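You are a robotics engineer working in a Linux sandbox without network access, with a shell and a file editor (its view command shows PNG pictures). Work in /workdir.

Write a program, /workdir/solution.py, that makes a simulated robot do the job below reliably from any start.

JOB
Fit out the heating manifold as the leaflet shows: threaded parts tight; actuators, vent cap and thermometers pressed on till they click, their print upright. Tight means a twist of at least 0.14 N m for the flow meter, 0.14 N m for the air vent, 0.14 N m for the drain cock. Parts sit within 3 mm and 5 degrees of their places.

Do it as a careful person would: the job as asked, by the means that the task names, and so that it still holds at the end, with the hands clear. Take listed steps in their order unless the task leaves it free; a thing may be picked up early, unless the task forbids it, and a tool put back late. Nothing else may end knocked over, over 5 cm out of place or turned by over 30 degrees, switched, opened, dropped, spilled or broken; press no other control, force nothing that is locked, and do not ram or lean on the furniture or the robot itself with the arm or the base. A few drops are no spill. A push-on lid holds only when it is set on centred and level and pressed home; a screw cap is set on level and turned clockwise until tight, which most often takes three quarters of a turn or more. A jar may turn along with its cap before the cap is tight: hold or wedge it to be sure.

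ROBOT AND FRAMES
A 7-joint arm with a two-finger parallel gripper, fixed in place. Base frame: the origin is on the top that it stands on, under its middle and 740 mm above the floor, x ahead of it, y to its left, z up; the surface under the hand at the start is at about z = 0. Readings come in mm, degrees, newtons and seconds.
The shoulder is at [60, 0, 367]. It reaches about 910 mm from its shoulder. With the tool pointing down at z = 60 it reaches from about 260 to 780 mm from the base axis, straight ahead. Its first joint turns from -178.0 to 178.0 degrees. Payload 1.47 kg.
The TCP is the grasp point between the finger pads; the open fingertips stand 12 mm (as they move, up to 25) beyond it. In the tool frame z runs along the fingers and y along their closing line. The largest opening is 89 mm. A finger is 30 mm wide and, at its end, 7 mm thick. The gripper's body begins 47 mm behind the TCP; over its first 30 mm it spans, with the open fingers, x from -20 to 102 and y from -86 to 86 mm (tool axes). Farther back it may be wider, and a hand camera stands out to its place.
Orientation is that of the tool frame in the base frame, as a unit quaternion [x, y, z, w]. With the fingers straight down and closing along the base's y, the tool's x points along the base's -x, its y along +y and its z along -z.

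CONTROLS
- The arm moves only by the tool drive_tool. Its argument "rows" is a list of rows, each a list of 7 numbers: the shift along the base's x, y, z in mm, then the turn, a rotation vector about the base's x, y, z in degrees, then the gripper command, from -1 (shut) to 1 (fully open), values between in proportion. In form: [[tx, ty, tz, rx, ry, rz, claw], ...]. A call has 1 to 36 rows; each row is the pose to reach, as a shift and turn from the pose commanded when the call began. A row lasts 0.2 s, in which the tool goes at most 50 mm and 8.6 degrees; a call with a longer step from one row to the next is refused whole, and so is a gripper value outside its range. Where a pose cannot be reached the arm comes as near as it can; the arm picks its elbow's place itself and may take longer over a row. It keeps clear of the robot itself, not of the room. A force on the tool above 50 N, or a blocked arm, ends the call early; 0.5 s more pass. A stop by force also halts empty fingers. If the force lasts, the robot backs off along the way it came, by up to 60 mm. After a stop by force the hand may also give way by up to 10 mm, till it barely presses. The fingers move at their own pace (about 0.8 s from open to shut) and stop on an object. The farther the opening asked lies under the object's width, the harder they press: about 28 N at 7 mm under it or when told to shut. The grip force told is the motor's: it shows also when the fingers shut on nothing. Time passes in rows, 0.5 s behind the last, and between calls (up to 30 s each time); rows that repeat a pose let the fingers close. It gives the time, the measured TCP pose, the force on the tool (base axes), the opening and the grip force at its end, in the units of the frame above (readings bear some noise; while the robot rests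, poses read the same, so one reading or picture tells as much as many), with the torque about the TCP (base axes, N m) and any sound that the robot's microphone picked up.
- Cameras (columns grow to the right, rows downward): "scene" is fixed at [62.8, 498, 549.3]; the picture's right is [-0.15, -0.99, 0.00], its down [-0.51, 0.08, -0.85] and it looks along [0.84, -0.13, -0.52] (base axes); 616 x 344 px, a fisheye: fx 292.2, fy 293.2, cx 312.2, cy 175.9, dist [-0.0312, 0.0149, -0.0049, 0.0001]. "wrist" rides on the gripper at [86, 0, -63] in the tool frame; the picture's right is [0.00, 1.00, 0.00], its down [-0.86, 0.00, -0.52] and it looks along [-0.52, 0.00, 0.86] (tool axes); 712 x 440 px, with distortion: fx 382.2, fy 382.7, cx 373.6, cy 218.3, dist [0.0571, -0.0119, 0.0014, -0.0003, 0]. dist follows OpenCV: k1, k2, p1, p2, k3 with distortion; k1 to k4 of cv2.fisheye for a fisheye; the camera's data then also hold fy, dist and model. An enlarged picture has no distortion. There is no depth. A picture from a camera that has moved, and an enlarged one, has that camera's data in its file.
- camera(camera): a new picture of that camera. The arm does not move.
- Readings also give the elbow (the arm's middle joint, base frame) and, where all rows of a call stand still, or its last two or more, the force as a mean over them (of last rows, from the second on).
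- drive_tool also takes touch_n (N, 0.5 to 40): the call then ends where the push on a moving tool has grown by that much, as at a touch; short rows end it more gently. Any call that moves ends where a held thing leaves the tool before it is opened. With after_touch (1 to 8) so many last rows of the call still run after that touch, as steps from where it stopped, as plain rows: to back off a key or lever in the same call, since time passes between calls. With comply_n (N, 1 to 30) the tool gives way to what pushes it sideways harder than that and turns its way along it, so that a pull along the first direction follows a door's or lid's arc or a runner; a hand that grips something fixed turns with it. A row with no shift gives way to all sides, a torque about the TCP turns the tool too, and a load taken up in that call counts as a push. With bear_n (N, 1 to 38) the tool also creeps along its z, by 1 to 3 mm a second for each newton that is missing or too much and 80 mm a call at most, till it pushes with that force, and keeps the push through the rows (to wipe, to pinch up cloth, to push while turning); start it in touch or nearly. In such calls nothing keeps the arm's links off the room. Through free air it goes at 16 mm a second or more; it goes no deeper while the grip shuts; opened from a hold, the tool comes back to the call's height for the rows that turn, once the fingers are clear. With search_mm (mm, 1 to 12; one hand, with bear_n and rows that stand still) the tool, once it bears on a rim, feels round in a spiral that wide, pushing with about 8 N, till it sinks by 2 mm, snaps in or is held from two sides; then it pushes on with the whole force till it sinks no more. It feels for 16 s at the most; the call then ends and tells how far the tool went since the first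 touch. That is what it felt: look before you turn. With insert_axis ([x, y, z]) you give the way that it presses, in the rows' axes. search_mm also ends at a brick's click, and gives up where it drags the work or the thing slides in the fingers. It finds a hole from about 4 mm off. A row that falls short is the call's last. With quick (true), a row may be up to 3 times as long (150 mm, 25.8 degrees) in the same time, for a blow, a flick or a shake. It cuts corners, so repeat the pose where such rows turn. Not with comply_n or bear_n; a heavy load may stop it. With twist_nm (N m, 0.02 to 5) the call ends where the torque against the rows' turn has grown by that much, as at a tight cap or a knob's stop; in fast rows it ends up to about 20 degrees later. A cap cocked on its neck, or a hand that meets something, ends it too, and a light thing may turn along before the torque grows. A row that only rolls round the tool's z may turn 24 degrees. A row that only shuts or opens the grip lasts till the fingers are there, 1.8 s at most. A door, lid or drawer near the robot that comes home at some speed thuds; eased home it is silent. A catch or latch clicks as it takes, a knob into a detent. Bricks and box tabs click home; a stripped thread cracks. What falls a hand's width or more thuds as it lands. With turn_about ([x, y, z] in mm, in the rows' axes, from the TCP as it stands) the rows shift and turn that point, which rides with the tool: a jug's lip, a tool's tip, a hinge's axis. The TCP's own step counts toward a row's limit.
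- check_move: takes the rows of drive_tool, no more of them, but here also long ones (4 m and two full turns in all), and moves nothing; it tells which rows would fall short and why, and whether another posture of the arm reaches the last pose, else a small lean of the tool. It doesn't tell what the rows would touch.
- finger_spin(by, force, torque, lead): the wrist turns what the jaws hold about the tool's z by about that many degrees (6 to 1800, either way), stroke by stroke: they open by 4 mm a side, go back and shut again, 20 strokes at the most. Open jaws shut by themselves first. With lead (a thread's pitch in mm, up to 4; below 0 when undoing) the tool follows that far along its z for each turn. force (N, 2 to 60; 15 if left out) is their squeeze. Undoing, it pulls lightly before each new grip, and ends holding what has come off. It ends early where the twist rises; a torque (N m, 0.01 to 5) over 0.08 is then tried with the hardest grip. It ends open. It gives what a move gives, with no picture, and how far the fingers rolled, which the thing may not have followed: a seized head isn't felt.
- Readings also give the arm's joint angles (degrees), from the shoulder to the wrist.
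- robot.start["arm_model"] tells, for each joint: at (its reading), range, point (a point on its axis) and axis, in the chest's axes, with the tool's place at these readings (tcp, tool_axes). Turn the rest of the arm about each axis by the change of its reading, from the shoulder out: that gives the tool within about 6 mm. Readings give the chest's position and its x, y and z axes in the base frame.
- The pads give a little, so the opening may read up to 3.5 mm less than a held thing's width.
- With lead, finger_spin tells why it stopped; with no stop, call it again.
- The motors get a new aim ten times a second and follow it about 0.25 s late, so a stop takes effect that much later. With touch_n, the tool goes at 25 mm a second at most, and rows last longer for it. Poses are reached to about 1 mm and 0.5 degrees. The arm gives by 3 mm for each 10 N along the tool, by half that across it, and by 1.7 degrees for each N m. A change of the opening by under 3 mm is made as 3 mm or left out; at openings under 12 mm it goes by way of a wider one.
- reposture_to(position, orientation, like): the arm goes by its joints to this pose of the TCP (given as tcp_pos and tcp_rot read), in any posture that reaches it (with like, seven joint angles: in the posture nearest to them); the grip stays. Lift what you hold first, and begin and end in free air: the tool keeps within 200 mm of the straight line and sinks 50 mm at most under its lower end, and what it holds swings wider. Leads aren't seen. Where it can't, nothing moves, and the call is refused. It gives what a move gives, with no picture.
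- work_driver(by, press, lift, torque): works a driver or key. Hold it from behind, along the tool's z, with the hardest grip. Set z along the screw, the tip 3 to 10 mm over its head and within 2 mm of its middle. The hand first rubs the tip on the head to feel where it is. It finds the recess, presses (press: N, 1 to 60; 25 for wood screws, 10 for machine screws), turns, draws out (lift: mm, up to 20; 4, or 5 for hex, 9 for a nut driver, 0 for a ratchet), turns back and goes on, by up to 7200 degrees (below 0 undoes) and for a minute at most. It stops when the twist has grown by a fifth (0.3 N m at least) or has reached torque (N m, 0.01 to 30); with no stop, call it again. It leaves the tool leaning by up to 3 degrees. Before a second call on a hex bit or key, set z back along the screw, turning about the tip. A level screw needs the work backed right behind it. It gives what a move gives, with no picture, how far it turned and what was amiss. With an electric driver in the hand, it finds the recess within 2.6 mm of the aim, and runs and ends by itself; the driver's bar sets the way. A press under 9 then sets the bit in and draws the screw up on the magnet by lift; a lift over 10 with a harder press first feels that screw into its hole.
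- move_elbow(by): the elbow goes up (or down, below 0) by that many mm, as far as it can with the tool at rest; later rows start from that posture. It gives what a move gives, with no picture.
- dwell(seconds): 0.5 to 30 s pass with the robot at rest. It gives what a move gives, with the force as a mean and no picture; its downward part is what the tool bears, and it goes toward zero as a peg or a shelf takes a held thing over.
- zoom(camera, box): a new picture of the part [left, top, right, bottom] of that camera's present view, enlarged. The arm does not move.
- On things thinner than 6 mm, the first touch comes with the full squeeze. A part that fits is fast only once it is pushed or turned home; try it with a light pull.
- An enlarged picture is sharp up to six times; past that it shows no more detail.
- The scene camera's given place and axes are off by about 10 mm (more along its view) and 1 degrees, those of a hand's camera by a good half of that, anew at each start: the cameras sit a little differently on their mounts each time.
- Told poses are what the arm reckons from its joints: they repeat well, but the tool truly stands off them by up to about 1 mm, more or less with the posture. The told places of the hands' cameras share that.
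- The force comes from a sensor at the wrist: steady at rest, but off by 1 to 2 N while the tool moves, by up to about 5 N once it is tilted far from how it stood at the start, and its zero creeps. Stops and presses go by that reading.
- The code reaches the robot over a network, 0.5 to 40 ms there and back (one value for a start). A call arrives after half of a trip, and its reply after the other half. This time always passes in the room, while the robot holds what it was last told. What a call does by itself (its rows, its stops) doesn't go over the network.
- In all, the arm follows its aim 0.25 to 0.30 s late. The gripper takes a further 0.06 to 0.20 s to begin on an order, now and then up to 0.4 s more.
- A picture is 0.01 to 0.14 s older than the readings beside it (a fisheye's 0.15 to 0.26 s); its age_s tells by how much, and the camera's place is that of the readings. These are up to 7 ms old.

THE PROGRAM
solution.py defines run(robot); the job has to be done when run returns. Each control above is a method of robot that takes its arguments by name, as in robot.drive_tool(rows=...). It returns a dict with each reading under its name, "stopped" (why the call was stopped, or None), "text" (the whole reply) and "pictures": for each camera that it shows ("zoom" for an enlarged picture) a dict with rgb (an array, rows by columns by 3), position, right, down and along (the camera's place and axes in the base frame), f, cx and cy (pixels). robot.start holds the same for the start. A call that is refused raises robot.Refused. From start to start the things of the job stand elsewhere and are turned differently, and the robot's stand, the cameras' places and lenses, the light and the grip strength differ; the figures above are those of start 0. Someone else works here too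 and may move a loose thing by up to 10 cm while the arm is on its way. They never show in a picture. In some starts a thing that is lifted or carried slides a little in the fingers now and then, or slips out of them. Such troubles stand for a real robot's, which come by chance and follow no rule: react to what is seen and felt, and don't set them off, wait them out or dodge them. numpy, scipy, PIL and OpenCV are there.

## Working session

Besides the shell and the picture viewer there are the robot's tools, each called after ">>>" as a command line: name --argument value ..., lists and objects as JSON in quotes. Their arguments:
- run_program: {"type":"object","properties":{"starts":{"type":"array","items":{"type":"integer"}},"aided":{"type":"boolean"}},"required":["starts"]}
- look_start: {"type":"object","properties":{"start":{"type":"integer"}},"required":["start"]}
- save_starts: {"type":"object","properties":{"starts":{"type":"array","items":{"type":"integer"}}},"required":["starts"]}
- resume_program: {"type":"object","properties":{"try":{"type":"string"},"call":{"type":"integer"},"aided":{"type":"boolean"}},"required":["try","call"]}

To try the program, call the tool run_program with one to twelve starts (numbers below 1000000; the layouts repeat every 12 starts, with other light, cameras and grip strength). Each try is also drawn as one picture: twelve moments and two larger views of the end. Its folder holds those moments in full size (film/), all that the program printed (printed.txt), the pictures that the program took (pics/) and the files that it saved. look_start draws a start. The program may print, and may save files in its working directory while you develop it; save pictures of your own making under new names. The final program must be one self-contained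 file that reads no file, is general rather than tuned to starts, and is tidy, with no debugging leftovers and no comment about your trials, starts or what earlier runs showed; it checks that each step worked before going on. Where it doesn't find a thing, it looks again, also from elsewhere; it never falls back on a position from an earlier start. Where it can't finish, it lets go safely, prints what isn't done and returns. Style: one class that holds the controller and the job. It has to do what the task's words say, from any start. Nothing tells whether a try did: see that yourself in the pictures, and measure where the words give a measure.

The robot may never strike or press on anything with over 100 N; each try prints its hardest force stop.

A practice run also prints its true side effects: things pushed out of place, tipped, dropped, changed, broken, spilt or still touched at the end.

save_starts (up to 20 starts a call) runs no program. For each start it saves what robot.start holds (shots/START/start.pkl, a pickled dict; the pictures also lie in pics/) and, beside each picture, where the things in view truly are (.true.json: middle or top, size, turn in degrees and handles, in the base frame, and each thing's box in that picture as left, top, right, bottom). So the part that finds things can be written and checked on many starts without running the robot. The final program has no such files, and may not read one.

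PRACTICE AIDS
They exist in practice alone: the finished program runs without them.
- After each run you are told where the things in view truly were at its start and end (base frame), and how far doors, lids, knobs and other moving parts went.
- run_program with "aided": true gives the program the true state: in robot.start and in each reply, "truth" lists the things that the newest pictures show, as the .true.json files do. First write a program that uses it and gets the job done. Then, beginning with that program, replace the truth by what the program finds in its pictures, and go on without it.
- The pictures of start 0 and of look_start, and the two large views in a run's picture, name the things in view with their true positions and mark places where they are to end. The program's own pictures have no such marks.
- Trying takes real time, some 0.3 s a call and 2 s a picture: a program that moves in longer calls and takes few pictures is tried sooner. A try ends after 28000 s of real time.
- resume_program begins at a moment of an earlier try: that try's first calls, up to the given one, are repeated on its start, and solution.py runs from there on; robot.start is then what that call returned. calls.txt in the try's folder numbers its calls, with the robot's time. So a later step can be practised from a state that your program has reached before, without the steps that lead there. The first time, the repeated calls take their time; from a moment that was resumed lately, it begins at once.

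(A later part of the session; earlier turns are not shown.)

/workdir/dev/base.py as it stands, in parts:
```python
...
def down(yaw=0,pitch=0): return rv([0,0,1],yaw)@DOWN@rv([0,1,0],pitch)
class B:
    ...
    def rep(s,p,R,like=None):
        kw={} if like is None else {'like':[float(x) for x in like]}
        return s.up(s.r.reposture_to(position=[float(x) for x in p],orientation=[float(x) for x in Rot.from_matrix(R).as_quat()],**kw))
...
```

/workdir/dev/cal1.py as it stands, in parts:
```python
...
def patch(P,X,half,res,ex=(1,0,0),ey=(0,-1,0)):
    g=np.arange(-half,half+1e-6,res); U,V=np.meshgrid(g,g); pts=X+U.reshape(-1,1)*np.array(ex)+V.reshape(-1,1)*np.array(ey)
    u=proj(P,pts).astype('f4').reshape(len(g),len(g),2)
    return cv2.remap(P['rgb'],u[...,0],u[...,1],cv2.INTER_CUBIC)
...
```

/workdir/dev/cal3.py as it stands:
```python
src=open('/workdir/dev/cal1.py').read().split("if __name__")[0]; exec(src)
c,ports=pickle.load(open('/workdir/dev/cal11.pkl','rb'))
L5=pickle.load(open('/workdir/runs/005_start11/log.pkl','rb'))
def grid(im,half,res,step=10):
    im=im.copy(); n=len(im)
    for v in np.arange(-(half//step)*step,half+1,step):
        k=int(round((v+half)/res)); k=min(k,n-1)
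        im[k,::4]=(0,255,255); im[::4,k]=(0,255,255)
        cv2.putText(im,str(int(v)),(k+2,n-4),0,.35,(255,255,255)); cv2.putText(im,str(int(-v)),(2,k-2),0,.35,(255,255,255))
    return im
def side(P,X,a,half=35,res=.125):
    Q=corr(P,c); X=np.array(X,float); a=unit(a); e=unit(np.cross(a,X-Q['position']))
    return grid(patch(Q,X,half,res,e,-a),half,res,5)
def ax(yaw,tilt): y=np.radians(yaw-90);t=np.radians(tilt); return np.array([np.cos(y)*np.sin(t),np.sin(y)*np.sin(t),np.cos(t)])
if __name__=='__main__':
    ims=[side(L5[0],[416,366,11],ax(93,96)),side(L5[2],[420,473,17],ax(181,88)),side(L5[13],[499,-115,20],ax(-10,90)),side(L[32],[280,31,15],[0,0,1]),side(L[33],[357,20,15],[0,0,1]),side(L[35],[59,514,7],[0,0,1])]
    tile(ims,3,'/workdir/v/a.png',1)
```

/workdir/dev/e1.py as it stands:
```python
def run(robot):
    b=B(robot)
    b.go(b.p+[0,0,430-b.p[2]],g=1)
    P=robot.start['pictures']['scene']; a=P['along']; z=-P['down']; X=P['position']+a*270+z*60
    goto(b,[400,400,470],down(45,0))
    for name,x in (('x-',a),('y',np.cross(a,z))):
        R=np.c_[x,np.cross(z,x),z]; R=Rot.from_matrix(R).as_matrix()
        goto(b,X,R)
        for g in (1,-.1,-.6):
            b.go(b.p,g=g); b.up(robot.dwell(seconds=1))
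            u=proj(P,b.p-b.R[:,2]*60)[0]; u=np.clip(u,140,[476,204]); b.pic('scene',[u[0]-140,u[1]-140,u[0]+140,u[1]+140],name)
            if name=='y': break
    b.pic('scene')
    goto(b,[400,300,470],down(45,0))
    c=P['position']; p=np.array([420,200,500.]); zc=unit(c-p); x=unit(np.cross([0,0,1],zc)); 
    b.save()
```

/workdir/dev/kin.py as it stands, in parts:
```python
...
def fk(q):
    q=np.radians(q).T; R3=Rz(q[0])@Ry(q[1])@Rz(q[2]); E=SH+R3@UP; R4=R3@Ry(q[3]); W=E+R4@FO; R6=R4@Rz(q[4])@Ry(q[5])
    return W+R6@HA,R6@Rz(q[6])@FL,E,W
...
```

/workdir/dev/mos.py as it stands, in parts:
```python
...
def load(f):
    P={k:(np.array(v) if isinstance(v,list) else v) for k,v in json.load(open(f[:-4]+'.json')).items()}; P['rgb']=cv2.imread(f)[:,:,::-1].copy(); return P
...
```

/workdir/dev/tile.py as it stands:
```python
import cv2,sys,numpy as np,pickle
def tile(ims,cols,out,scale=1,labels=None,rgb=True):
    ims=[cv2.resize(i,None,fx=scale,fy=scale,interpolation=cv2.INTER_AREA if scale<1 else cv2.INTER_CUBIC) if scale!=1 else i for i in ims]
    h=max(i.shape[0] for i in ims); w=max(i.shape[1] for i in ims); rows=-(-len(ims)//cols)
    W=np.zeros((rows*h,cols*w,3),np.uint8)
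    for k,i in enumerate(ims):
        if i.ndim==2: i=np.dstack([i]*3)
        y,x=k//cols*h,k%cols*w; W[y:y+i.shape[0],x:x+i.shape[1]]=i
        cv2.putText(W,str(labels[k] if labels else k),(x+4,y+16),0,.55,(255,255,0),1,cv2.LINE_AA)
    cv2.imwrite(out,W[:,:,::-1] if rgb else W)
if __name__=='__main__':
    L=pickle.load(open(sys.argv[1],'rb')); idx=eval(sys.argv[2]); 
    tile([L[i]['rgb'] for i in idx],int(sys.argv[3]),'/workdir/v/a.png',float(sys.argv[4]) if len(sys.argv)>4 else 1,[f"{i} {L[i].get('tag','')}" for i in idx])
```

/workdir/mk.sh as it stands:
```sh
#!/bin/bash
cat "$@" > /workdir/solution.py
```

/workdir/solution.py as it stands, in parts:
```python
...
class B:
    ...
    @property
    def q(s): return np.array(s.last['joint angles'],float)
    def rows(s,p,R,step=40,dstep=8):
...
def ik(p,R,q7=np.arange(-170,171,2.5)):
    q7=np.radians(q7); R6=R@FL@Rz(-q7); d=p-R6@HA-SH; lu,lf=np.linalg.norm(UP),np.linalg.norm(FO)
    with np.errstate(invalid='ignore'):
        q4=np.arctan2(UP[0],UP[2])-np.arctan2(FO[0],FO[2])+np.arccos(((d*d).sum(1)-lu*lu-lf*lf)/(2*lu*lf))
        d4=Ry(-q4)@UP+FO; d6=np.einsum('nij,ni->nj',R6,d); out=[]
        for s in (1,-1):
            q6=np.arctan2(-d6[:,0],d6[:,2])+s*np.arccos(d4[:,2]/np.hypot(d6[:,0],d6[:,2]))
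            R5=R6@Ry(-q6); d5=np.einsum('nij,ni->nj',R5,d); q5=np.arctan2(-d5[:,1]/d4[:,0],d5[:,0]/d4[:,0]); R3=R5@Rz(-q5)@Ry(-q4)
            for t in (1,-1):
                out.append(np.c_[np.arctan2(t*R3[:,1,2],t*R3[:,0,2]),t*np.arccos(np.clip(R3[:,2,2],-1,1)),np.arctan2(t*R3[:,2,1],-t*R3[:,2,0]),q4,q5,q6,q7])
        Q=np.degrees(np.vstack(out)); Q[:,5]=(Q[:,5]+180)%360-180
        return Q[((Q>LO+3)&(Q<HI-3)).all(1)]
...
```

```bash
cd /workdir; cat > dev/t.py <<'E'
exec(open('/workdir/dev/cal3.py').read().split("if __name__=='__main__':\n    ims=[side")[0])
L=pickle.load(open('/workdir/runs/009_start11/log.pkl','rb'))
ims=[]
for P in L[:4]:
    R=P['R']; e=R[:,1] if P['tag']=='x-' else R[:,0]
    ims.append(grid(patch(P,P['p']-R[:,2]*60,110,.45,e,-R[:,2]),110,.45,10))
tile(ims,4,'/workdir/v/a.png',1,[P['opening'] for P in L])
E
python3 dev/t.py
```

```text
(no output)
```

View /workdir/v/a.png

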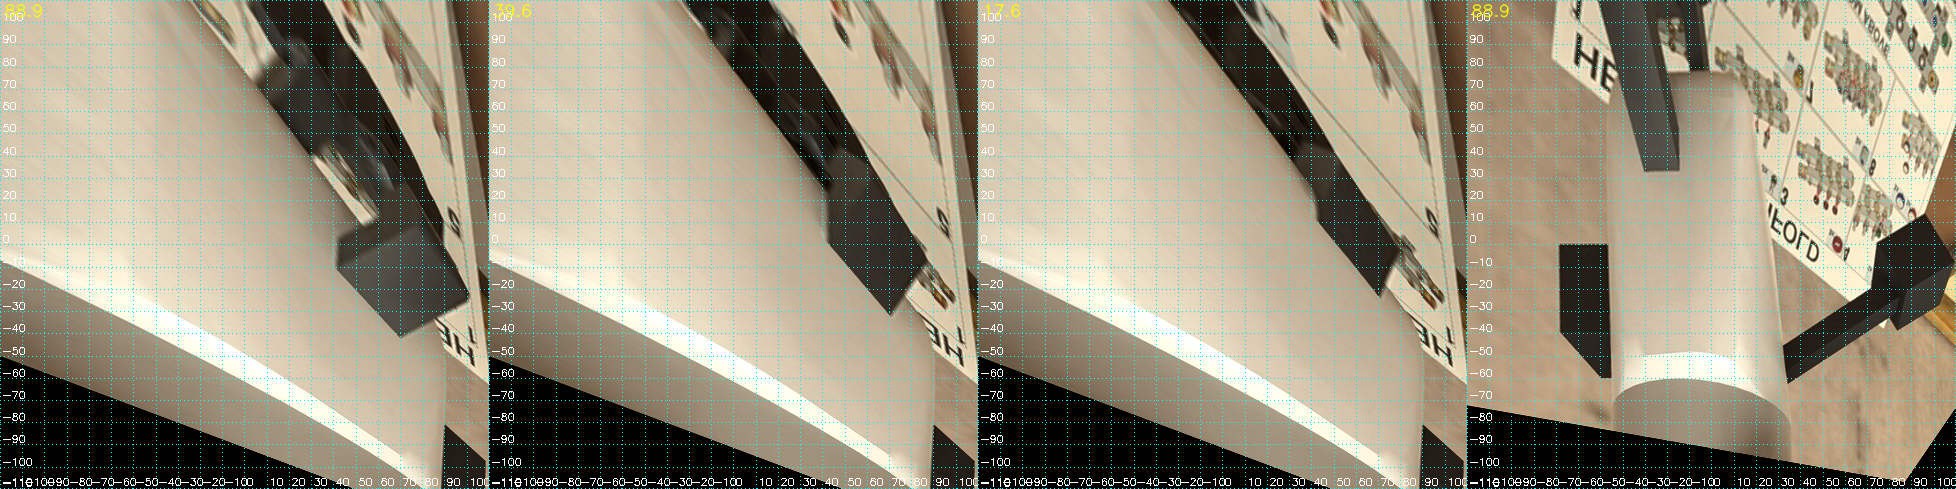

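```bash
cd /workdir; cat >> dev/kin.py <<'E'
def legs(b,q):
    q0=b.q; n=int(np.ceil(np.abs((q-q0)*[1,1,1,1,1,1,.2]).max()/25))
    for k in range(1,n+1):
        qk=q0+(q-q0)*k/n; p,R,_,_=fk(qk)
        try: b.rep(p,R,qk)
        except b.r.Refused as e: print('refused',np.round(qk),e)
E
sed -i 's/        goto(b,X,R)/        legs(b,nice(X,R))/; /goto(b,\[400,300,470\]/d' dev/e1.py; ./mk.sh dev/base.py dev/kin.py dev/e1.py; sed -i 's/009_/010_/' dev/t.py
```

```text
(no output)
```

>>> run_program --starts '[11]' --aided true

```text
start 11: the program ran to its end; ended at 19 s after 20 calls; force stops 0; side effects: none; picture: runs/010_start11/film.png
truly, at the start (base frame, mm): lock ring middle [177.0, 496.0, 7.0], turned 39.0 degrees; valve insert middle [349.0, 241.0, 15.0], turned 70.0 degrees; lock ring middle [231.0, 699.0, 7.0], turned -74.0 degrees; valve insert middle [280.0, 31.0, 15.0], turned 87.0 degrees; lock ring middle [132.0, 430.0, 7.0], turned 149.0 degrees; valve insert middle [178.0, -273.0, 15.0], turned -117.0 degrees; flow meter middle [31.0, 377.0, 11.0], turned 8.0 degrees; valve actuator middle [499.0, -115.0, 20.0], turned 79.0 degrees; flow meter middle [416.0, 366.0, 11.0], turned 3.0 degrees; valve actuator middle [278.0, -263.0, 20.0], turned 116.0 degrees; flow meter middle [96.0, 678.0, 11.0], turned -42.0 degrees; valve actuator middle [348.0, -137.0, 20.0], turned -63.0 degrees; red thermometer middle [109.0, -228.0, 15.0], turned -154.0 degrees; blue thermometer middle [357.0, 20.0, 15.0], turned -147.0 degrees; air vent middle [420.0, 473.0, 17.0], turned 1.0 degrees; vent cap middle [59.0, 514.0, 7.0], turned -28.0 degrees
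truly, at the end (base frame, mm): lock ring middle [231.0, 699.0, 7.0], turned -74.0 degrees; flow meter middle [31.0, 377.0, 11.0], turned 8.0 degrees; valve actuator middle [499.0, -115.0, 20.0], turned 79.0 degrees; valve actuator middle [278.0, -263.0, 20.0], turned 116.0 degrees; flow meter middle [96.0, 678.0, 11.0], turned -42.0 degrees; valve actuator middle [348.0, -137.0, 20.0], turned -63.0 degrees; blue thermometer middle [357.0, 20.0, 15.0], turned -147.0 degrees; vent cap middle [59.0, 514.0, 7.0], turned -28.0 degrees; drain cock middle [496.0, 549.0, 14.0], turned -80.0 degrees; leaflet middle [555.0, 200.0, 133.0], turned -90.0 degrees
rep [400 400 470] [0.3 0.4 0. ] [  18.   13.   38.   80.   -8.   89. -170.] dq 0.5 None 2.5 1.0
refused [  88.   26.  -10.  109. -101.  112.  -50.] it found no way there; nothing moved
refused [  88.   26.  -10.  109. -101.  112. -140.] it found no way there; nothing moved
```

```bash
cd /workdir; python3 dev/t.py
```

```text
(no output)
```

View /workdir/v/a.png

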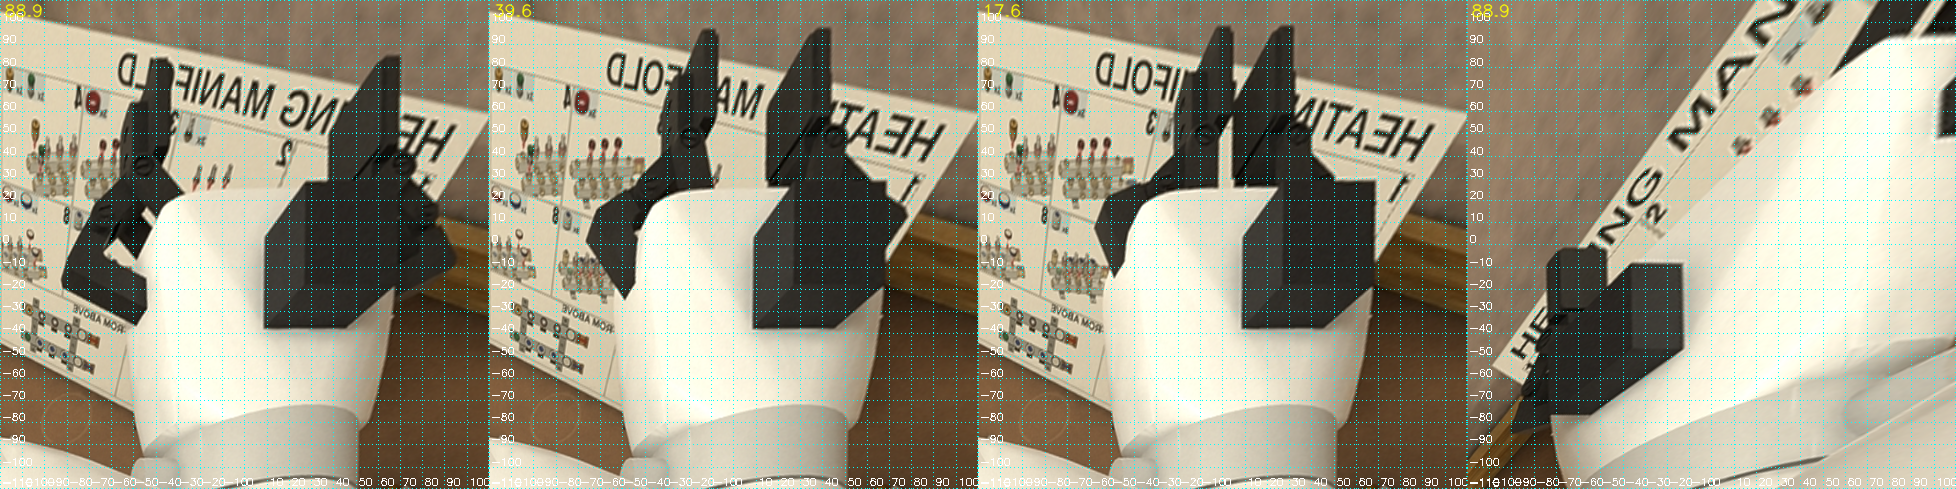

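```bash
cd /workdir
cat > dev/t.py <<'E'
exec(open('/workdir/dev/base.py').read()); exec(open('/workdir/dev/kin.py').read())
np.set_printoptions(precision=2,suppress=True,linewidth=200)
for run in ('005_start11','007_start11'):
    L=[P for P in pickle.load(open(f'/workdir/runs/{run}/log.pkl','rb')) if P['cam']=='wrist']
    A=np.vstack([np.c_[P['R'],np.eye(3)] for P in L]); y=np.concatenate([P['position']-P['p'] for P in L])
    x=np.linalg.lstsq(A,y,rcond=None)[0]; print(x,(A@x-y).std())
    x=np.linalg.lstsq(A[:,:3],y,rcond=None)[0]; print(x,(A[:,:3]@x-y).std())
    print(np.mean([P['R'].T@np.c_[P['right'],P['down'],P['along']] for P in L],0).round(4).tolist())
    print('fk-p',np.array([fk(P['q'])[0]-P['p'] for P in L]).mean(0),np.array([fk(P['q'])[0]-P['p'] for P in L]).std(0))
for s in range(12):
    d=pickle.load(open(f'/workdir/shots/{s}/start.pkl','rb')); P=d['pictures']['wrist']; R=Rot.from_quat(d['tcp_rot']).as_matrix()
    print(R.T@(P['position']-d['tcp_pos']), fk(np.array(d['arm_model']['at']))[0]-d['tcp_pos'],P['f'],P['cx'],P['cy'],P['dist'][0])
E
python3 dev/t.py
```

```text
[ 86.16   0.01 -63.04  -0.69   0.76   0.78] 0.15894311858857096
[ 86.39   0.55 -63.72] 0.5473372005526954
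[[-0.0003, -0.8557, -0.5175], [1.0, -0.0003, -0.0], [-0.0002, -0.5175, 0.8557]]
fk-p [ 0.  0. -0.] [0.35 0.29 0.21]
[ 86.18  -0.05 -63.17  -0.74   0.86   0.69] 0.19103482050107046
[ 86.15   0.09 -63.76] 0.7015470567786644
[[-0.0002, -0.8559, -0.5172], [1.0, -0.0002, -0.0], [-0.0001, -0.5172, 0.8559]]
fk-p [-0.02 -0.01 -0.03] [0.18 0.27 0.23]
[ 86.4   1.2 -63.8] [-0.11 -0.11  0.04] 382.2 373.6 218.3 0.0571
[ 85.2   0.7 -63.6] [ 0.28 -0.05 -0.08] 382.2 373.6 218.3 0.0571
[ 85.5  -0.8 -63.7] [-0.01 -0.35 -0.  ] 382.2 373.6 218.3 0.0571
[ 86.7    0.65 -63.7 ] [ 0.16  0.01 -0.21] 382.2 373.6 218.3 0.0571
[ 86.87  -0.23 -63.57] [ 0.08 -0.19 -0.07] 382.2 373.6 218.3 0.0571
[ 84.   -1.2 -61.4] [ 0.06 -0.05  0.04] 382.2 373.6 218.3 0.0571
[ 86.7    0.74 -64.2 ] [ 0.22 -0.05  0.16] 382.2 373.6 218.3 0.0571
[ 86.6   0.8 -63.5] [ 0.34 -0.18 -0.18] 382.2 373.6 218.3 0.0571
[ 86.7   -1.07 -63.7 ] [ 0.07 -0.26 -0.  ] 382.2 373.6 218.3 0.0571
[ 87.3   -0.35 -63.8 ] [ 0.22 -0.03  0.04] 382.2 373.6 218.3 0.0571
[ 85.    -0.53 -63.7 ] [-0.06 -0.05 -0.17] 382.2 373.6 218.3 0.0571
[ 86.9   0.9 -63.6] [ 0.06 -0.02 -0.25] 382.2 373.6 218.3 0.0571
```

>>> save_starts --starts '[12,13,14,15,16,17,18,19,20,21,22,23,24,25,26,27,28,29,30,31]'

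```text
shots/12: start.pkl, pics/000_scene.true.json, pics/000_wrist.true.json
shots/13: start.pkl, pics/000_scene.true.json, pics/000_wrist.true.json
shots/14: start.pkl, pics/000_scene.true.json, pics/000_wrist.true.json
shots/15: start.pkl, pics/000_scene.true.json, pics/000_wrist.true.json
shots/16: start.pkl, pics/000_scene.true.json, pics/000_wrist.true.json
shots/17: start.pkl, pics/000_scene.true.json, pics/000_wrist.true.json
shots/18: start.pkl, pics/000_scene.true.json, pics/000_wrist.true.json
shots/19: start.pkl, pics/000_scene.true.json, pics/000_wrist.true.json
shots/20: start.pkl, pics/000_scene.true.json, pics/000_wrist.true.json
shots/21: start.pkl, pics/000_scene.true.json, pics/000_wrist.true.json
shots/22: start.pkl, pics/000_scene.true.json, pics/000_wrist.true.json
shots/23: start.pkl, pics/000_scene.true.json, pics/000_wrist.true.json
shots/24: start.pkl, pics/000_scene.true.json, pics/000_wrist.true.json
shots/25: start.pkl, pics/000_scene.true.json, pics/000_wrist.true.json
shots/26: start.pkl, pics/000_scene.true.json, pics/000_wrist.true.json
shots/27: start.pkl, pics/000_scene.true.json, pics/000_wrist.true.json
shots/28: start.pkl, pics/000_scene.true.json, pics/000_wrist.true.json
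shots/29: start.pkl, pics/000_scene.true.json, pics/000_wrist.true.json
shots/30: start.pkl, pics/000_scene.true.json, pics/000_wrist.true.json
shots/31: start.pkl, pics/000_scene.true.json, pics/000_wrist.true.json
```

```bash
cd /workdir
cat > dev/a_geo.py <<'E'
"""Fits out the heating manifold with one arm and its wrist camera.

Lengths are in mm and angles in degrees.  A part's pose is the middle of its foot and the direction
of its axis.  The manifold's frame has u along the bars, towards the ball valves, and v from the
blue bar to the red one.
"""
from functools import lru_cache
from types import SimpleNamespace as Record

import cv2
import numpy as np
from scipy.optimize import least_squares
from scipy.spatial.transform import Rotation

X, Y, Z = np.eye(3)


# ---------------------------------------------------------------- rotations

def unit(v):
    v = np.asarray(v, float)
    return v / np.maximum(np.linalg.norm(v, axis=-1, keepdims=True), 1e-12)


def turn(vector):
    """Rotation matrix of a rotation vector in degrees."""
    return Rotation.from_rotvec(vector, degrees=True).as_matrix()


def turn_between(a, b):
    """Rotation vector in degrees that takes orientation a to orientation b."""
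    return Rotation.from_matrix(b @ a.T).as_rotvec(degrees=True)


def angle(a, b):
    return np.degrees(np.arccos(np.clip(unit(a) @ unit(b), -1, 1)))


def heading(degrees):
    return np.array([np.cos(np.radians(degrees)), np.sin(np.radians(degrees)), 0])


def bearing(v):
    return np.degrees(np.arctan2(v[1], v[0]))


def frame_along(z):
    """Some right-handed frame whose third axis is z."""
    x = unit(np.cross(Y if abs(z[1]) < 0.9 else X, z))
    return np.c_[x, np.cross(z, x), z]


def tool_down(yaw, pitch=0):
    """Fingers down with the camera on the side of bearing yaw; a positive pitch lifts the camera."""
    return turn(Z * yaw) @ np.diag([1.0, -1, -1]) @ turn(Y * pitch)


def about_y(a):
    c, s, o, z = np.cos(a), np.sin(a), np.ones_like(a), np.zeros_like(a)
    return np.stack([c, z, s, z, o, z, -s, z, c], -1).reshape(*np.shape(a), 3, 3)


def about_z(a):
    c, s, o, z = np.cos(a), np.sin(a), np.ones_like(a), np.zeros_like(a)
    return np.stack([c, -s, z, s, c, z, z, z, o], -1).reshape(*np.shape(a), 3, 3)


# ---------------------------------------------------------------- the arm

SHOULDER = np.array([60.0, 0, 367])
UPPER_ARM = np.array([52.5, 0, 293])
FOREARM = np.array([-77.5, 0, 342.5])
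WRIST_TO_TCP = np.array([-76, 0, 246.8])
FLANGE = np.diag([-1.0, -1, 1])
JOINT_LOW = np.array([-170, -108, -170, 32, -171, -85, -170])
JOINT_HIGH = np.array([170, 108, 170, 176, 171, 118, 170])
FULL_OPENING = 88.9

UPPER_SPHERES = np.array([[0, 0, 90, 62], [0, 0, 150, 56], [15, 0, 210, 56], [52, 35, 293, 54], [52, -35, 293, 54]])
FOREARM_SPHERES = np.array([[-55, 0, 45, 60], [-77, 0, 110, 48], [-77, 0, 170, 46], [-77, 0, 225, 48], [-77, 0, 280, 54]])
WRIST_SPHERES = np.array([[0, 28, 0, 44], [0, -28, 0, 44], [-38, 0, 0, 44], [-76, 0, 5, 43], [-76, 0, 45, 42], [-76, 0, 80, 41]])


def link_frames(q):
    """Orientation and origin of upper arm, forearm, wrist and tool; q may be a stack of postures."""
    q = np.radians(q).T
    upper = about_z(q[0]) @ about_y(q[1]) @ about_z(q[2])
    fore = upper @ about_y(q[3])
    wrist = fore @ about_z(q[4]) @ about_y(q[5])
    elbow_at = SHOULDER + upper @ UPPER_ARM
    wrist_at = elbow_at + fore @ FOREARM
    return [(upper, SHOULDER + 0 * elbow_at), (fore, elbow_at), (wrist, wrist_at),
            (wrist @ about_z(q[6]) @ FLANGE, wrist_at + wrist @ WRIST_TO_TCP)]


def postures(pos, rot, step=2.5):
    """All postures that reach a tool pose, in closed form, for a sweep of the last joint."""
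    q7 = np.radians(np.arange(JOINT_LOW[6], JOINT_HIGH[6], step))
    wrist = rot @ FLANGE @ about_z(-q7)
    reach = pos - wrist @ WRIST_TO_TCP - SHOULDER
    a, b = np.linalg.norm(UPPER_ARM), np.linalg.norm(FOREARM)
    found = []
    with np.errstate(invalid='ignore'):
        bend = np.arccos(((reach ** 2).sum(1) - a * a - b * b) / (2 * a * b))
        q4 = bend + np.arctan2(UPPER_ARM[0], UPPER_ARM[2]) - np.arctan2(FOREARM[0], FOREARM[2])
        in_fore = about_y(-q4) @ UPPER_ARM + FOREARM
        in_wrist = np.einsum('nij,ni->nj', wrist, reach)
        spread = np.arccos(in_fore[:, 2] / np.hypot(in_wrist[:, 0], in_wrist[:, 2]))
        for side in (1, -1):
            q6 = (np.arctan2(-in_wrist[:, 0], in_wrist[:, 2]) + side * spread + np.pi) % (2 * np.pi) - np.pi
            rolled = wrist @ about_y(-q6)
            local = np.einsum('nij,ni->nj', rolled, reach) / in_fore[:, :1]
            q5 = np.arctan2(-local[:, 1], local[:, 0])
            upper = rolled @ about_z(-q5) @ about_y(-q4)
            for s in (1, -1):
                found.append(np.c_[np.arctan2(s * upper[:, 1, 2], s * upper[:, 0, 2]), s * np.arccos(upper[:, 2, 2]),
                                   np.arctan2(s * upper[:, 2, 1], -s * upper[:, 2, 0]), q4, q5, q6, q7])
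        q = np.degrees(np.vstack(found))
        return q[((q > JOINT_LOW) & (q < JOINT_HIGH)).all(1)]


def follow(q, pos, rot):
    """The posture that the arm drifts into when it drives from q to a nearby tool pose, or None."""
    q = np.array(q, float)
    for _ in range(40):
        (upper, _), (fore, elbow), (wrist, wrist_at), (tool, tcp) = link_frames(q)
        error = np.r_[(pos - tcp) / 300, np.radians(turn_between(tool, rot))]
        if np.abs(error).max() < 1e-3:
            return q if ((q > JOINT_LOW - 3) & (q < JOINT_HIGH + 3)).all() else None
        axes = np.array([Z, heading(q[0] + 90), upper[:, 2], upper[:, 1], fore[:, 2], wrist[:, 1], tool[:, 2]])
        points = np.array([SHOULDER, SHOULDER, SHOULDER, elbow, wrist_at, wrist_at, tcp])
        jacobian = np.r_[np.cross(axes, tcp - points).T / 300, axes.T]
        change = np.degrees(jacobian.T @ np.linalg.solve(jacobian @ jacobian.T + 1e-4 * np.eye(6), error))
        q += change * min(1, 8 / np.abs(change).max())
    return None


def awkwardness(q):
    """How far postures are from an elbow-up one with room in every joint."""
    elbow = link_frames(q)[1][1]
    limits = np.maximum(0, 22 - np.minimum(q - JOINT_LOW, JOINT_HIGH - q)).sum(-1)
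    return (0.25 * (660 - elbow[..., 2]) + 0.35 * np.abs(q[..., 2]) + 0.2 * np.abs(q[..., 4])
            + 0.1 * np.abs(q[..., 6]) + 1.5 * limits + 1.5 * np.maximum(0, 20 - np.abs(q[..., 5])))


def fingertip(opening):
    """How far the fingertips stand beyond the TCP."""
    return np.sqrt(55 ** 2 - (opening / 2 - 9) ** 2) - 29.9


@lru_cache(maxsize=None)
def hand_spheres(opening):
    """Fingers, linkage, body and camera as spheres (x, y, z, radius) in the tool frame."""
    finger = [(x * width, 3.5, back, 3.5) for back, width in ((3, 8), (9, 10.5), (15, 11.5), (21, 11.5))
              for x in (-1, -0.5, 0, 0.5, 1)]
    finger += [(x, 8, back, 8) for back in (28, 37, 46) for x in (-8, 0, 8)]
    finger += [(x, out, back, 12) for out, back in ((17, 54), (24, 63), (32, 78), (28, 92)) for x in (-4, 4)]
    spheres = [(x, side * (opening / 2 + out), fingertip(opening) - back, r)
               for x, out, back, r in finger for side in (1, -1)]
    spheres += [(0, y, -66, 20) for y in (-32, -16, 0, 16, 32)] + [(0, y, -92, 30) for y in (-24, 0, 24)]
    spheres += [(0, 14, -125, 40), (0, -14, -125, 40), (-42, 0, -92, 26), (-42, 0, -115, 26)]
    spheres += [(90, 0, -78, 28), (68, 0, -102, 14), (48, 0, -118, 14)]
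    return np.array(spheres)


# ---------------------------------------------------------------- solids and clearance

def box(middle, half, rot=np.eye(3)):
    return np.r_[middle, np.ravel(rot), half, 0]


def cylinder(foot, axis, low, high, radius):
    return np.r_[foot + axis * (low + high) / 2, frame_along(axis).ravel(), radius, radius, (high - low) / 2, 1]


ROBOT_STAND = [box([-2, 50, 87], [146, 167, 19]), cylinder(np.zeros(3), Z, 0, 70, 115),
               cylinder(SHOULDER * [1, 1, 0], Z, 100, 125, 66), cylinder(SHOULDER * [1, 1, 0], Z, 100, 310, 50),
               cylinder(np.array([-100.0, 172, 0]), Z, 100, 760, 42), box([-88, 178, 820], [65, 65, 65])]


def clearance(solids, points, radii, cap=40):
    """Least gap, up to cap, between the solids and each set of spheres in points[set, sphere]."""
    solids = np.asarray(solids)
    flat = points.reshape(-1, 3)
    reach = np.broadcast_to(radii, points.shape[:-1]).ravel()
    gaps = np.full(len(flat), float(cap))
    low, high = flat.min(0) - radii.max() - cap, flat.max(0) + radii.max() + cap
    extent = np.einsum('nij,nj->ni', np.abs(solids[:, 3:12].reshape(-1, 3, 3)), solids[:, 12:15])
    for solid in solids[((solids[:, :3] + extent > low) & (solids[:, :3] - extent < high)).all(1)]:
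        local = np.abs((flat - solid[:3]) @ solid[3:12].reshape(3, 3))
        if solid[15]:
            local[:, 0], local[:, 1] = np.hypot(local[:, 0], local[:, 1]), -1e3
        a, b, c = (local - solid[12:15]).T
        outside = np.sqrt(np.maximum(a, 0) ** 2 + np.maximum(b, 0) ** 2 + np.maximum(c, 0) ** 2)
        np.minimum(gaps, outside + np.minimum(np.maximum(np.maximum(a, b), c), 0) - reach, out=gaps)
    return gaps.reshape(points.shape[:-1]).min(-1)


def carry_spheres(spheres, rot, pos):
    """Middles of spheres that ride with a stack of frames."""
    return spheres[:, :3] @ np.swapaxes(rot, -1, -2) + pos[..., None, :]


def arm_clearance(solids, q, hand):
    """Least gap of the links to the solids, and of wrist and hand to the arm itself, for each posture."""
    frames = link_frames(q)
    upper, fore, wrist, tool = (carry_spheres(s, *f) for s, f in
                                zip((UPPER_SPHERES, FOREARM_SPHERES, WRIST_SPHERES, hand), frames))
    radii = np.r_[UPPER_SPHERES[1:, 3], FOREARM_SPHERES[:, 3], WRIST_SPHERES[:, 3]]
    gap = clearance(solids, np.concatenate([upper[:, 1:], fore, wrist], 1), radii)
    joint = SHOULDER + about_z(np.radians(q[:, 0]))[:, None, :, 1] * np.array([[-25.0], [25]])
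    near = np.concatenate([joint, upper[:, :3], fore[:, :3]], 1)
    near_radii = np.r_[50, 50, UPPER_SPHERES[:3, 3] - 8, FOREARM_SPHERES[:3, 3] - 4]
    far, far_radii = np.concatenate([wrist, tool], 1), np.r_[WRIST_SPHERES[:, 3], hand[:, 3]]
    apart = np.linalg.norm(near[:, :, None] - far[:, None], axis=-1) - near_radii[:, None] - far_radii
    return np.minimum(gap, apart.min((1, 2)))
E
cat > dev/old_motion_test.py <<'E'
E
rm dev/old_motion_test.py
cat > dev/c_job.py <<'E'


class Trouble(Exception):
    """A step did not work out."""


class ManifoldFitter:
    """The arm's controller and the job."""

    def __init__(self, robot):
        self.robot = robot
        self.state = robot.start
        self.opening = FULL_OPENING
        self.held = None
        self.random = np.random.default_rng(0)
        self.room = ROBOT_STAND + [box([0, 0, 140], [2000, 2000, 150])]

    # ------------------------------------------------------------ readings

    def call(self, control, **arguments):
        reply = getattr(self.robot, control)(**arguments)
        if 'tcp_pos' in reply:
            self.state = reply
        return reply

    @property
    def pos(self):
        return np.array(self.state['tcp_pos'], float)

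    @property
    def rot(self):
        return Rotation.from_quat(self.state['tcp_rot']).as_matrix()

    @property
    def joints(self):
        return np.array(self.state['joint angles'], float)

    # ------------------------------------------------------------ moving

    def obstacles(self):
        return self.room

    def hand(self):
        return hand_spheres(round(self.state['opening']))

    def drive(self, pos=None, rot=None, step=40, settle=0, **options):
        """Moves the tool in a straight line."""
        shift = np.zeros(3) if pos is None else pos - self.pos
        swing = np.zeros(3) if rot is None else turn_between(self.rot, rot)
        count = int(np.clip(np.ceil(max(np.linalg.norm(shift) / step, np.linalg.norm(swing) / 8)), 1, 36 - settle))
        claw = float(np.clip(2 * self.opening / FULL_OPENING - 1, -1, 1))
        rows = [[*(np.r_[shift, swing] * min(k / count, 1)).tolist(), claw] for k in range(1, count + settle + 1)]
        return self.call('drive_tool', rows=rows, **options)

    def gaps(self, q, solids, hand):
        tool = carry_spheres(hand, *link_frames(q)[3])
        return np.minimum(clearance(solids, tool, hand[:, 3]), arm_clearance(solids, q, hand[hand[:, 3] > 10]))

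    def route(self, goal):
        """Postures to pass on the way to goal, with straight joint moves between them, or None."""
        start, solids, hand = self.joints, np.array(self.obstacles()), self.hand()
        ends = self.gaps(np.array([start, goal]), solids, hand)

        def free(a, b):
            q = np.linspace(a, b, 3 + int(np.abs(b - a).max() / 3))
            eased = [gap - 2 + 0.6 * np.abs(q - end).max(1) for gap, end in zip(ends, (start, goal))]
            return (self.gaps(q, solids, hand) > np.minimum(22, np.minimum(*eased))).all()

        def lifted(q, by):
            rot, pos = link_frames(q)[3]
            higher = follow(q, pos + Z * by, rot)
            return q if higher is None else higher

        ways = [[]]
        for by in (60, 130, 220):
            a, b = lifted(start, by), lifted(goal, by)
            ways += [[lifted((start + goal) / 2, by)], [a], [b], [a, b]]
        for way in ways:
            if all(free(a, b) for a, b in zip([start] + way, way + [goal])):
                return way + [goal]
        trees = [[[start]], [[goal]]]
        for attempt in range(500):
            near, far = trees[attempt % 2], trees[1 - attempt % 2]
            aim = start + (goal - start) * self.random.random() + self.random.normal(0, 12 + attempt / 12, 7)
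            branch = min(near, key=lambda way: np.linalg.norm(way[-1] - aim))
            aim = np.clip(aim, JOINT_LOW, JOINT_HIGH)
            aim = branch[-1] + (aim - branch[-1]) * min(1, 45 / np.abs(aim - branch[-1]).max())
            if not free(branch[-1], aim):
                continue
            near.append(branch + [aim])
            other = min(far, key=lambda way: np.linalg.norm(way[-1] - aim))
            if free(aim, other[-1]):
                way = near[-1] + other[::-1]
                way = way[::-1] if attempt % 2 else way
                short, at = [], 0
                while at < len(way) - 1:
                    at = next(k for k in range(len(way) - 1, at, -1) if k == at + 1 or free(way[at], way[k]))
                    short.append(way[at])
                return short
        return None

    def swing_to(self, goal):
        """Moves by the joints in legs so short that the arm takes the straight way."""
        start = self.joints
        path = link_frames(np.linspace(start, goal, 9))[3][1]
        if (np.linalg.norm(path - np.linspace(path[0], path[-1], 9), axis=1).max() > 90
                or path[:, 2].min() < path[[0, -1], 2].min() - 25):
            return self.swing_to((start + goal) / 2) and self.swing_to(goal)
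        rot, pos = link_frames(goal)[3]
        try:
            reply = self.call('reposture_to', position=pos.tolist(), like=goal.tolist(),
                              orientation=Rotation.from_matrix(rot).as_quat().tolist())
        except self.robot.Refused:
            return False
        if reply['stopped']:
            raise Trouble('a move was stopped: ' + reply['stopped'])
        return True

    def travel(self, goal):
        """Goes to a posture without touching anything; tells whether it got there."""
        way = self.route(goal)
        return way is not None and all(self.swing_to(q) for q in way)

    def best_postures(self, pos, rot, solids, hand, margin=10):
        """Clear postures for a tool pose with their costs, the handiest first."""
        q = postures(pos, rot)
        if not len(q):
            return []
        cost = awkwardness(q) + 0.12 * np.abs(q - self.joints).sum(1)
        order = np.argsort(cost)[:60:2]
        gap = arm_clearance(solids, q[order], hand[hand[:, 3] > 10])
        cost = cost[order] + 1.5 * np.maximum(0, 30 - gap)
        return [(cost[k], q[order[k]]) for k in np.argsort(cost) if gap[k] > margin]
E
cat > dev/e1.py <<'E'
import pickle
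def run(robot):
    j=ManifoldFitter(robot); log=[]
    j.opening=0
    j.drive(j.pos*[1,1,0]+Z*400)
    A=[-140,-108,-76,-44,-12,20,52,84]
    if bearing(j.pos-SHOULDER)>-20: A=A[::-1]
    def pic(tag):
        r=robot.camera(camera='wrist'); P=dict(r['pictures']['wrist']); P.update(p=j.pos,R=j.rot,q=j.joints,tag=tag,truth=r.get('truth'),opening=j.state['opening']); log.append(P)
    for az in A:
        ok=False
        for yaw in (90,-90):
          for c,q in j.best_postures(SHOULDER*[1,1,0]+heading(az)*370+Z*400,tool_down(az-90,28),j.obstacles(),j.hand())[:3]:
            if j.travel(q): ok=True; break
          break
        if ok: pic('survey')
        else: print('no',az)
    for p,yaw,pitch in (([300,0,350],180,25),([420,-100,380],-20,10),([400,250,380],30,10),([230,400,360],100,5),([200,-300,360],-100,5),([330,150,340],180,5)):
        for c,q in j.best_postures(np.array(p,float),tool_down(yaw,pitch),j.obstacles(),j.hand())[:3]:
            if j.travel(q): pic('cal'); break
        else: print('no',p)
    pickle.dump(log,open('log.pkl','wb'))
E
./mk.sh dev/a_geo.py dev/c_job.py dev/e1.py; python3 - <<'E'
import time,pickle
exec(open('/workdir/solution.py').read())
np.set_printoptions(precision=2,suppress=True,linewidth=200)
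R=tool_down(0,28); print(R@[86,0,-63],R@[-.5175,0,.8557])
class Fake:
    Refused=ValueError
    def __init__(s): s.start=pickle.load(open('/workdir/shots/1/start.pkl','rb')); s.q=np.array(s.start['joint angles'])
    def st(s):
        R,p=link_frames(s.q)[3]; return {'tcp_pos':p,'tcp_rot':Rotation.from_matrix(R).as_quat(),'joint angles':s.q,'opening':0,'stopped':None}
    def drive_tool(s,rows):
        R,p=link_frames(s.q)[3]; s.q=follow(s.q,p+rows[-1][:3],R); return s.st()
    def reposture_to(s,position,like,orientation): s.q=np.array(like); print(np.round(position),s.q.round()); return s.st()
    def camera(s,camera): return {'pictures':{'wrist':{}}}
t=time.time(); import os; os.chdir('/tmp'); run(Fake()); print(time.time()-t)
E
```

```text
[46.36  0.   96.  ] [-0.06  0.   -1.  ]
[  35. -425.  397.] [-87.  -7.   1. 113. -13.  79. 122.]
[-223. -238.  400.] [-125.  -17.    1.  125.  -27.   82.  112.]
[ -54. -352.  400.] [-93. -17.   1. 125. -27.  82. 112.]
[ 150. -359.  400.] [-61. -17.   1. 125. -27.  82. 112.]
[ 326. -257.  400.] [-29. -17.   1. 125. -27.  82. 112.]
[422. -77. 400.] [  3. -17.   1. 125. -27.  82. 112.]
[408. 127. 400.] [ 35. -17.   1. 125. -27.  82. 112.]
[288. 292. 400.] [ 67. -17.   1. 125. -27.  82. 112.]
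[ 99. 368. 400.] [ 99. -17.   1. 125. -27.  82. 112.]
[295. 195. 386.] [ 77. -27. -21. 130. -21.  90. -22.]
[300.  -0. 350.] [  54.  -36.  -44.  134.  -15.   98. -158.]
[ 420. -100.  380.] [-16. -28.   1. 138.  -1.  61.   5.]
[400. 250. 380.] [ 37. -18.   0. 130.  -1.  59.   7.]
[230. 400. 360.] [ 70. -11.  -4. 124.   2.  63. -35.]
[442.  10. 366.] [ -3. -22.   3. 133.   3.  64.  -1.]
[ 200. -300.  360.] [-75. -33.  10. 142.   3.  66.  32.]
[365. -98. 351.] [-20. -31.   1. 141.   1.  69. -59.]
[330. 150. 340.] [  36.  -29.   -7.  141.   -1.   72. -150.]
0.18004202842712402
```

>>> run_program --starts '[20]' --aided true

```text
start 20: the program ran to its end; ended at 46 s after 34 calls; force stops 0; side effects: none; picture: runs/012_start20/film.png
truly, at the start (base frame, mm): lock ring middle [130.0, 544.0, 7.0], turned 24.0 degrees; valve insert middle [219.0, 133.0, 15.0], turned 157.0 degrees; lock ring middle [180.0, 673.0, 7.0], turned 56.0 degrees; lock ring middle [340.0, 311.0, 7.0], turned -101.0 degrees; valve insert middle [411.0, -145.0, 15.0], turned -16.0 degrees; flow meter middle [340.0, 438.0, 11.0], turned -101.0 degrees; valve actuator middle [350.0, -60.0, 20.0], turned 45.0 degrees; flow meter middle [126.0, 330.0, 11.0], turned -91.0 degrees; valve actuator middle [282.0, -94.0, 20.0], turned -82.0 degrees; flow meter middle [358.0, 215.0, 11.0], turned 134.0 degrees; valve actuator middle [375.0, -230.0, 20.0], turned 93.0 degrees; red thermometer middle [325.0, 120.0, 15.0], turned -154.0 degrees; blue thermometer middle [280.0, -252.0, 15.0], turned 19.0 degrees; air vent middle [66.0, 580.0, 17.0], turned -92.0 degrees; drain cock middle [-33.0, 412.0, 14.0], turned 9.0 degrees; leaflet middle [508.0, 150.0, 133.0], turned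 -90.0 degrees
truly, at the end (base frame, mm): lock ring middle [130.0, 544.0, 7.0], turned 24.0 degrees; valve insert middle [219.0, 133.0, 15.0], turned 157.0 degrees; lock ring middle [180.0, 673.0, 7.0], turned 56.0 degrees; lock ring middle [340.0, 311.0, 7.0], turned -101.0 degrees; valve insert middle [411.0, -145.0, 15.0], turned -16.0 degrees; flow meter middle [340.0, 438.0, 11.0], turned -101.0 degrees; valve actuator middle [350.0, -60.0, 20.0], turned 45.0 degrees; flow meter middle [126.0, 330.0, 11.0], turned -91.0 degrees; valve actuator middle [282.0, -94.0, 20.0], turned -82.0 degrees; flow meter middle [358.0, 215.0, 11.0], turned 134.0 degrees; valve actuator middle [375.0, -230.0, 20.0], turned 93.0 degrees; red thermometer middle [325.0, 120.0, 15.0], turned -154.0 degrees; blue thermometer middle [280.0, -252.0, 15.0], turned 19.0 degrees; air vent middle [66.0, 580.0, 17.0], turned -92.0 degrees; drain cock middle [-33.0, 412.0, 14.0], turned 9.0 degrees; leaflet middle [508.0, 150.0, 133.0], turned -90.0 degrees
```

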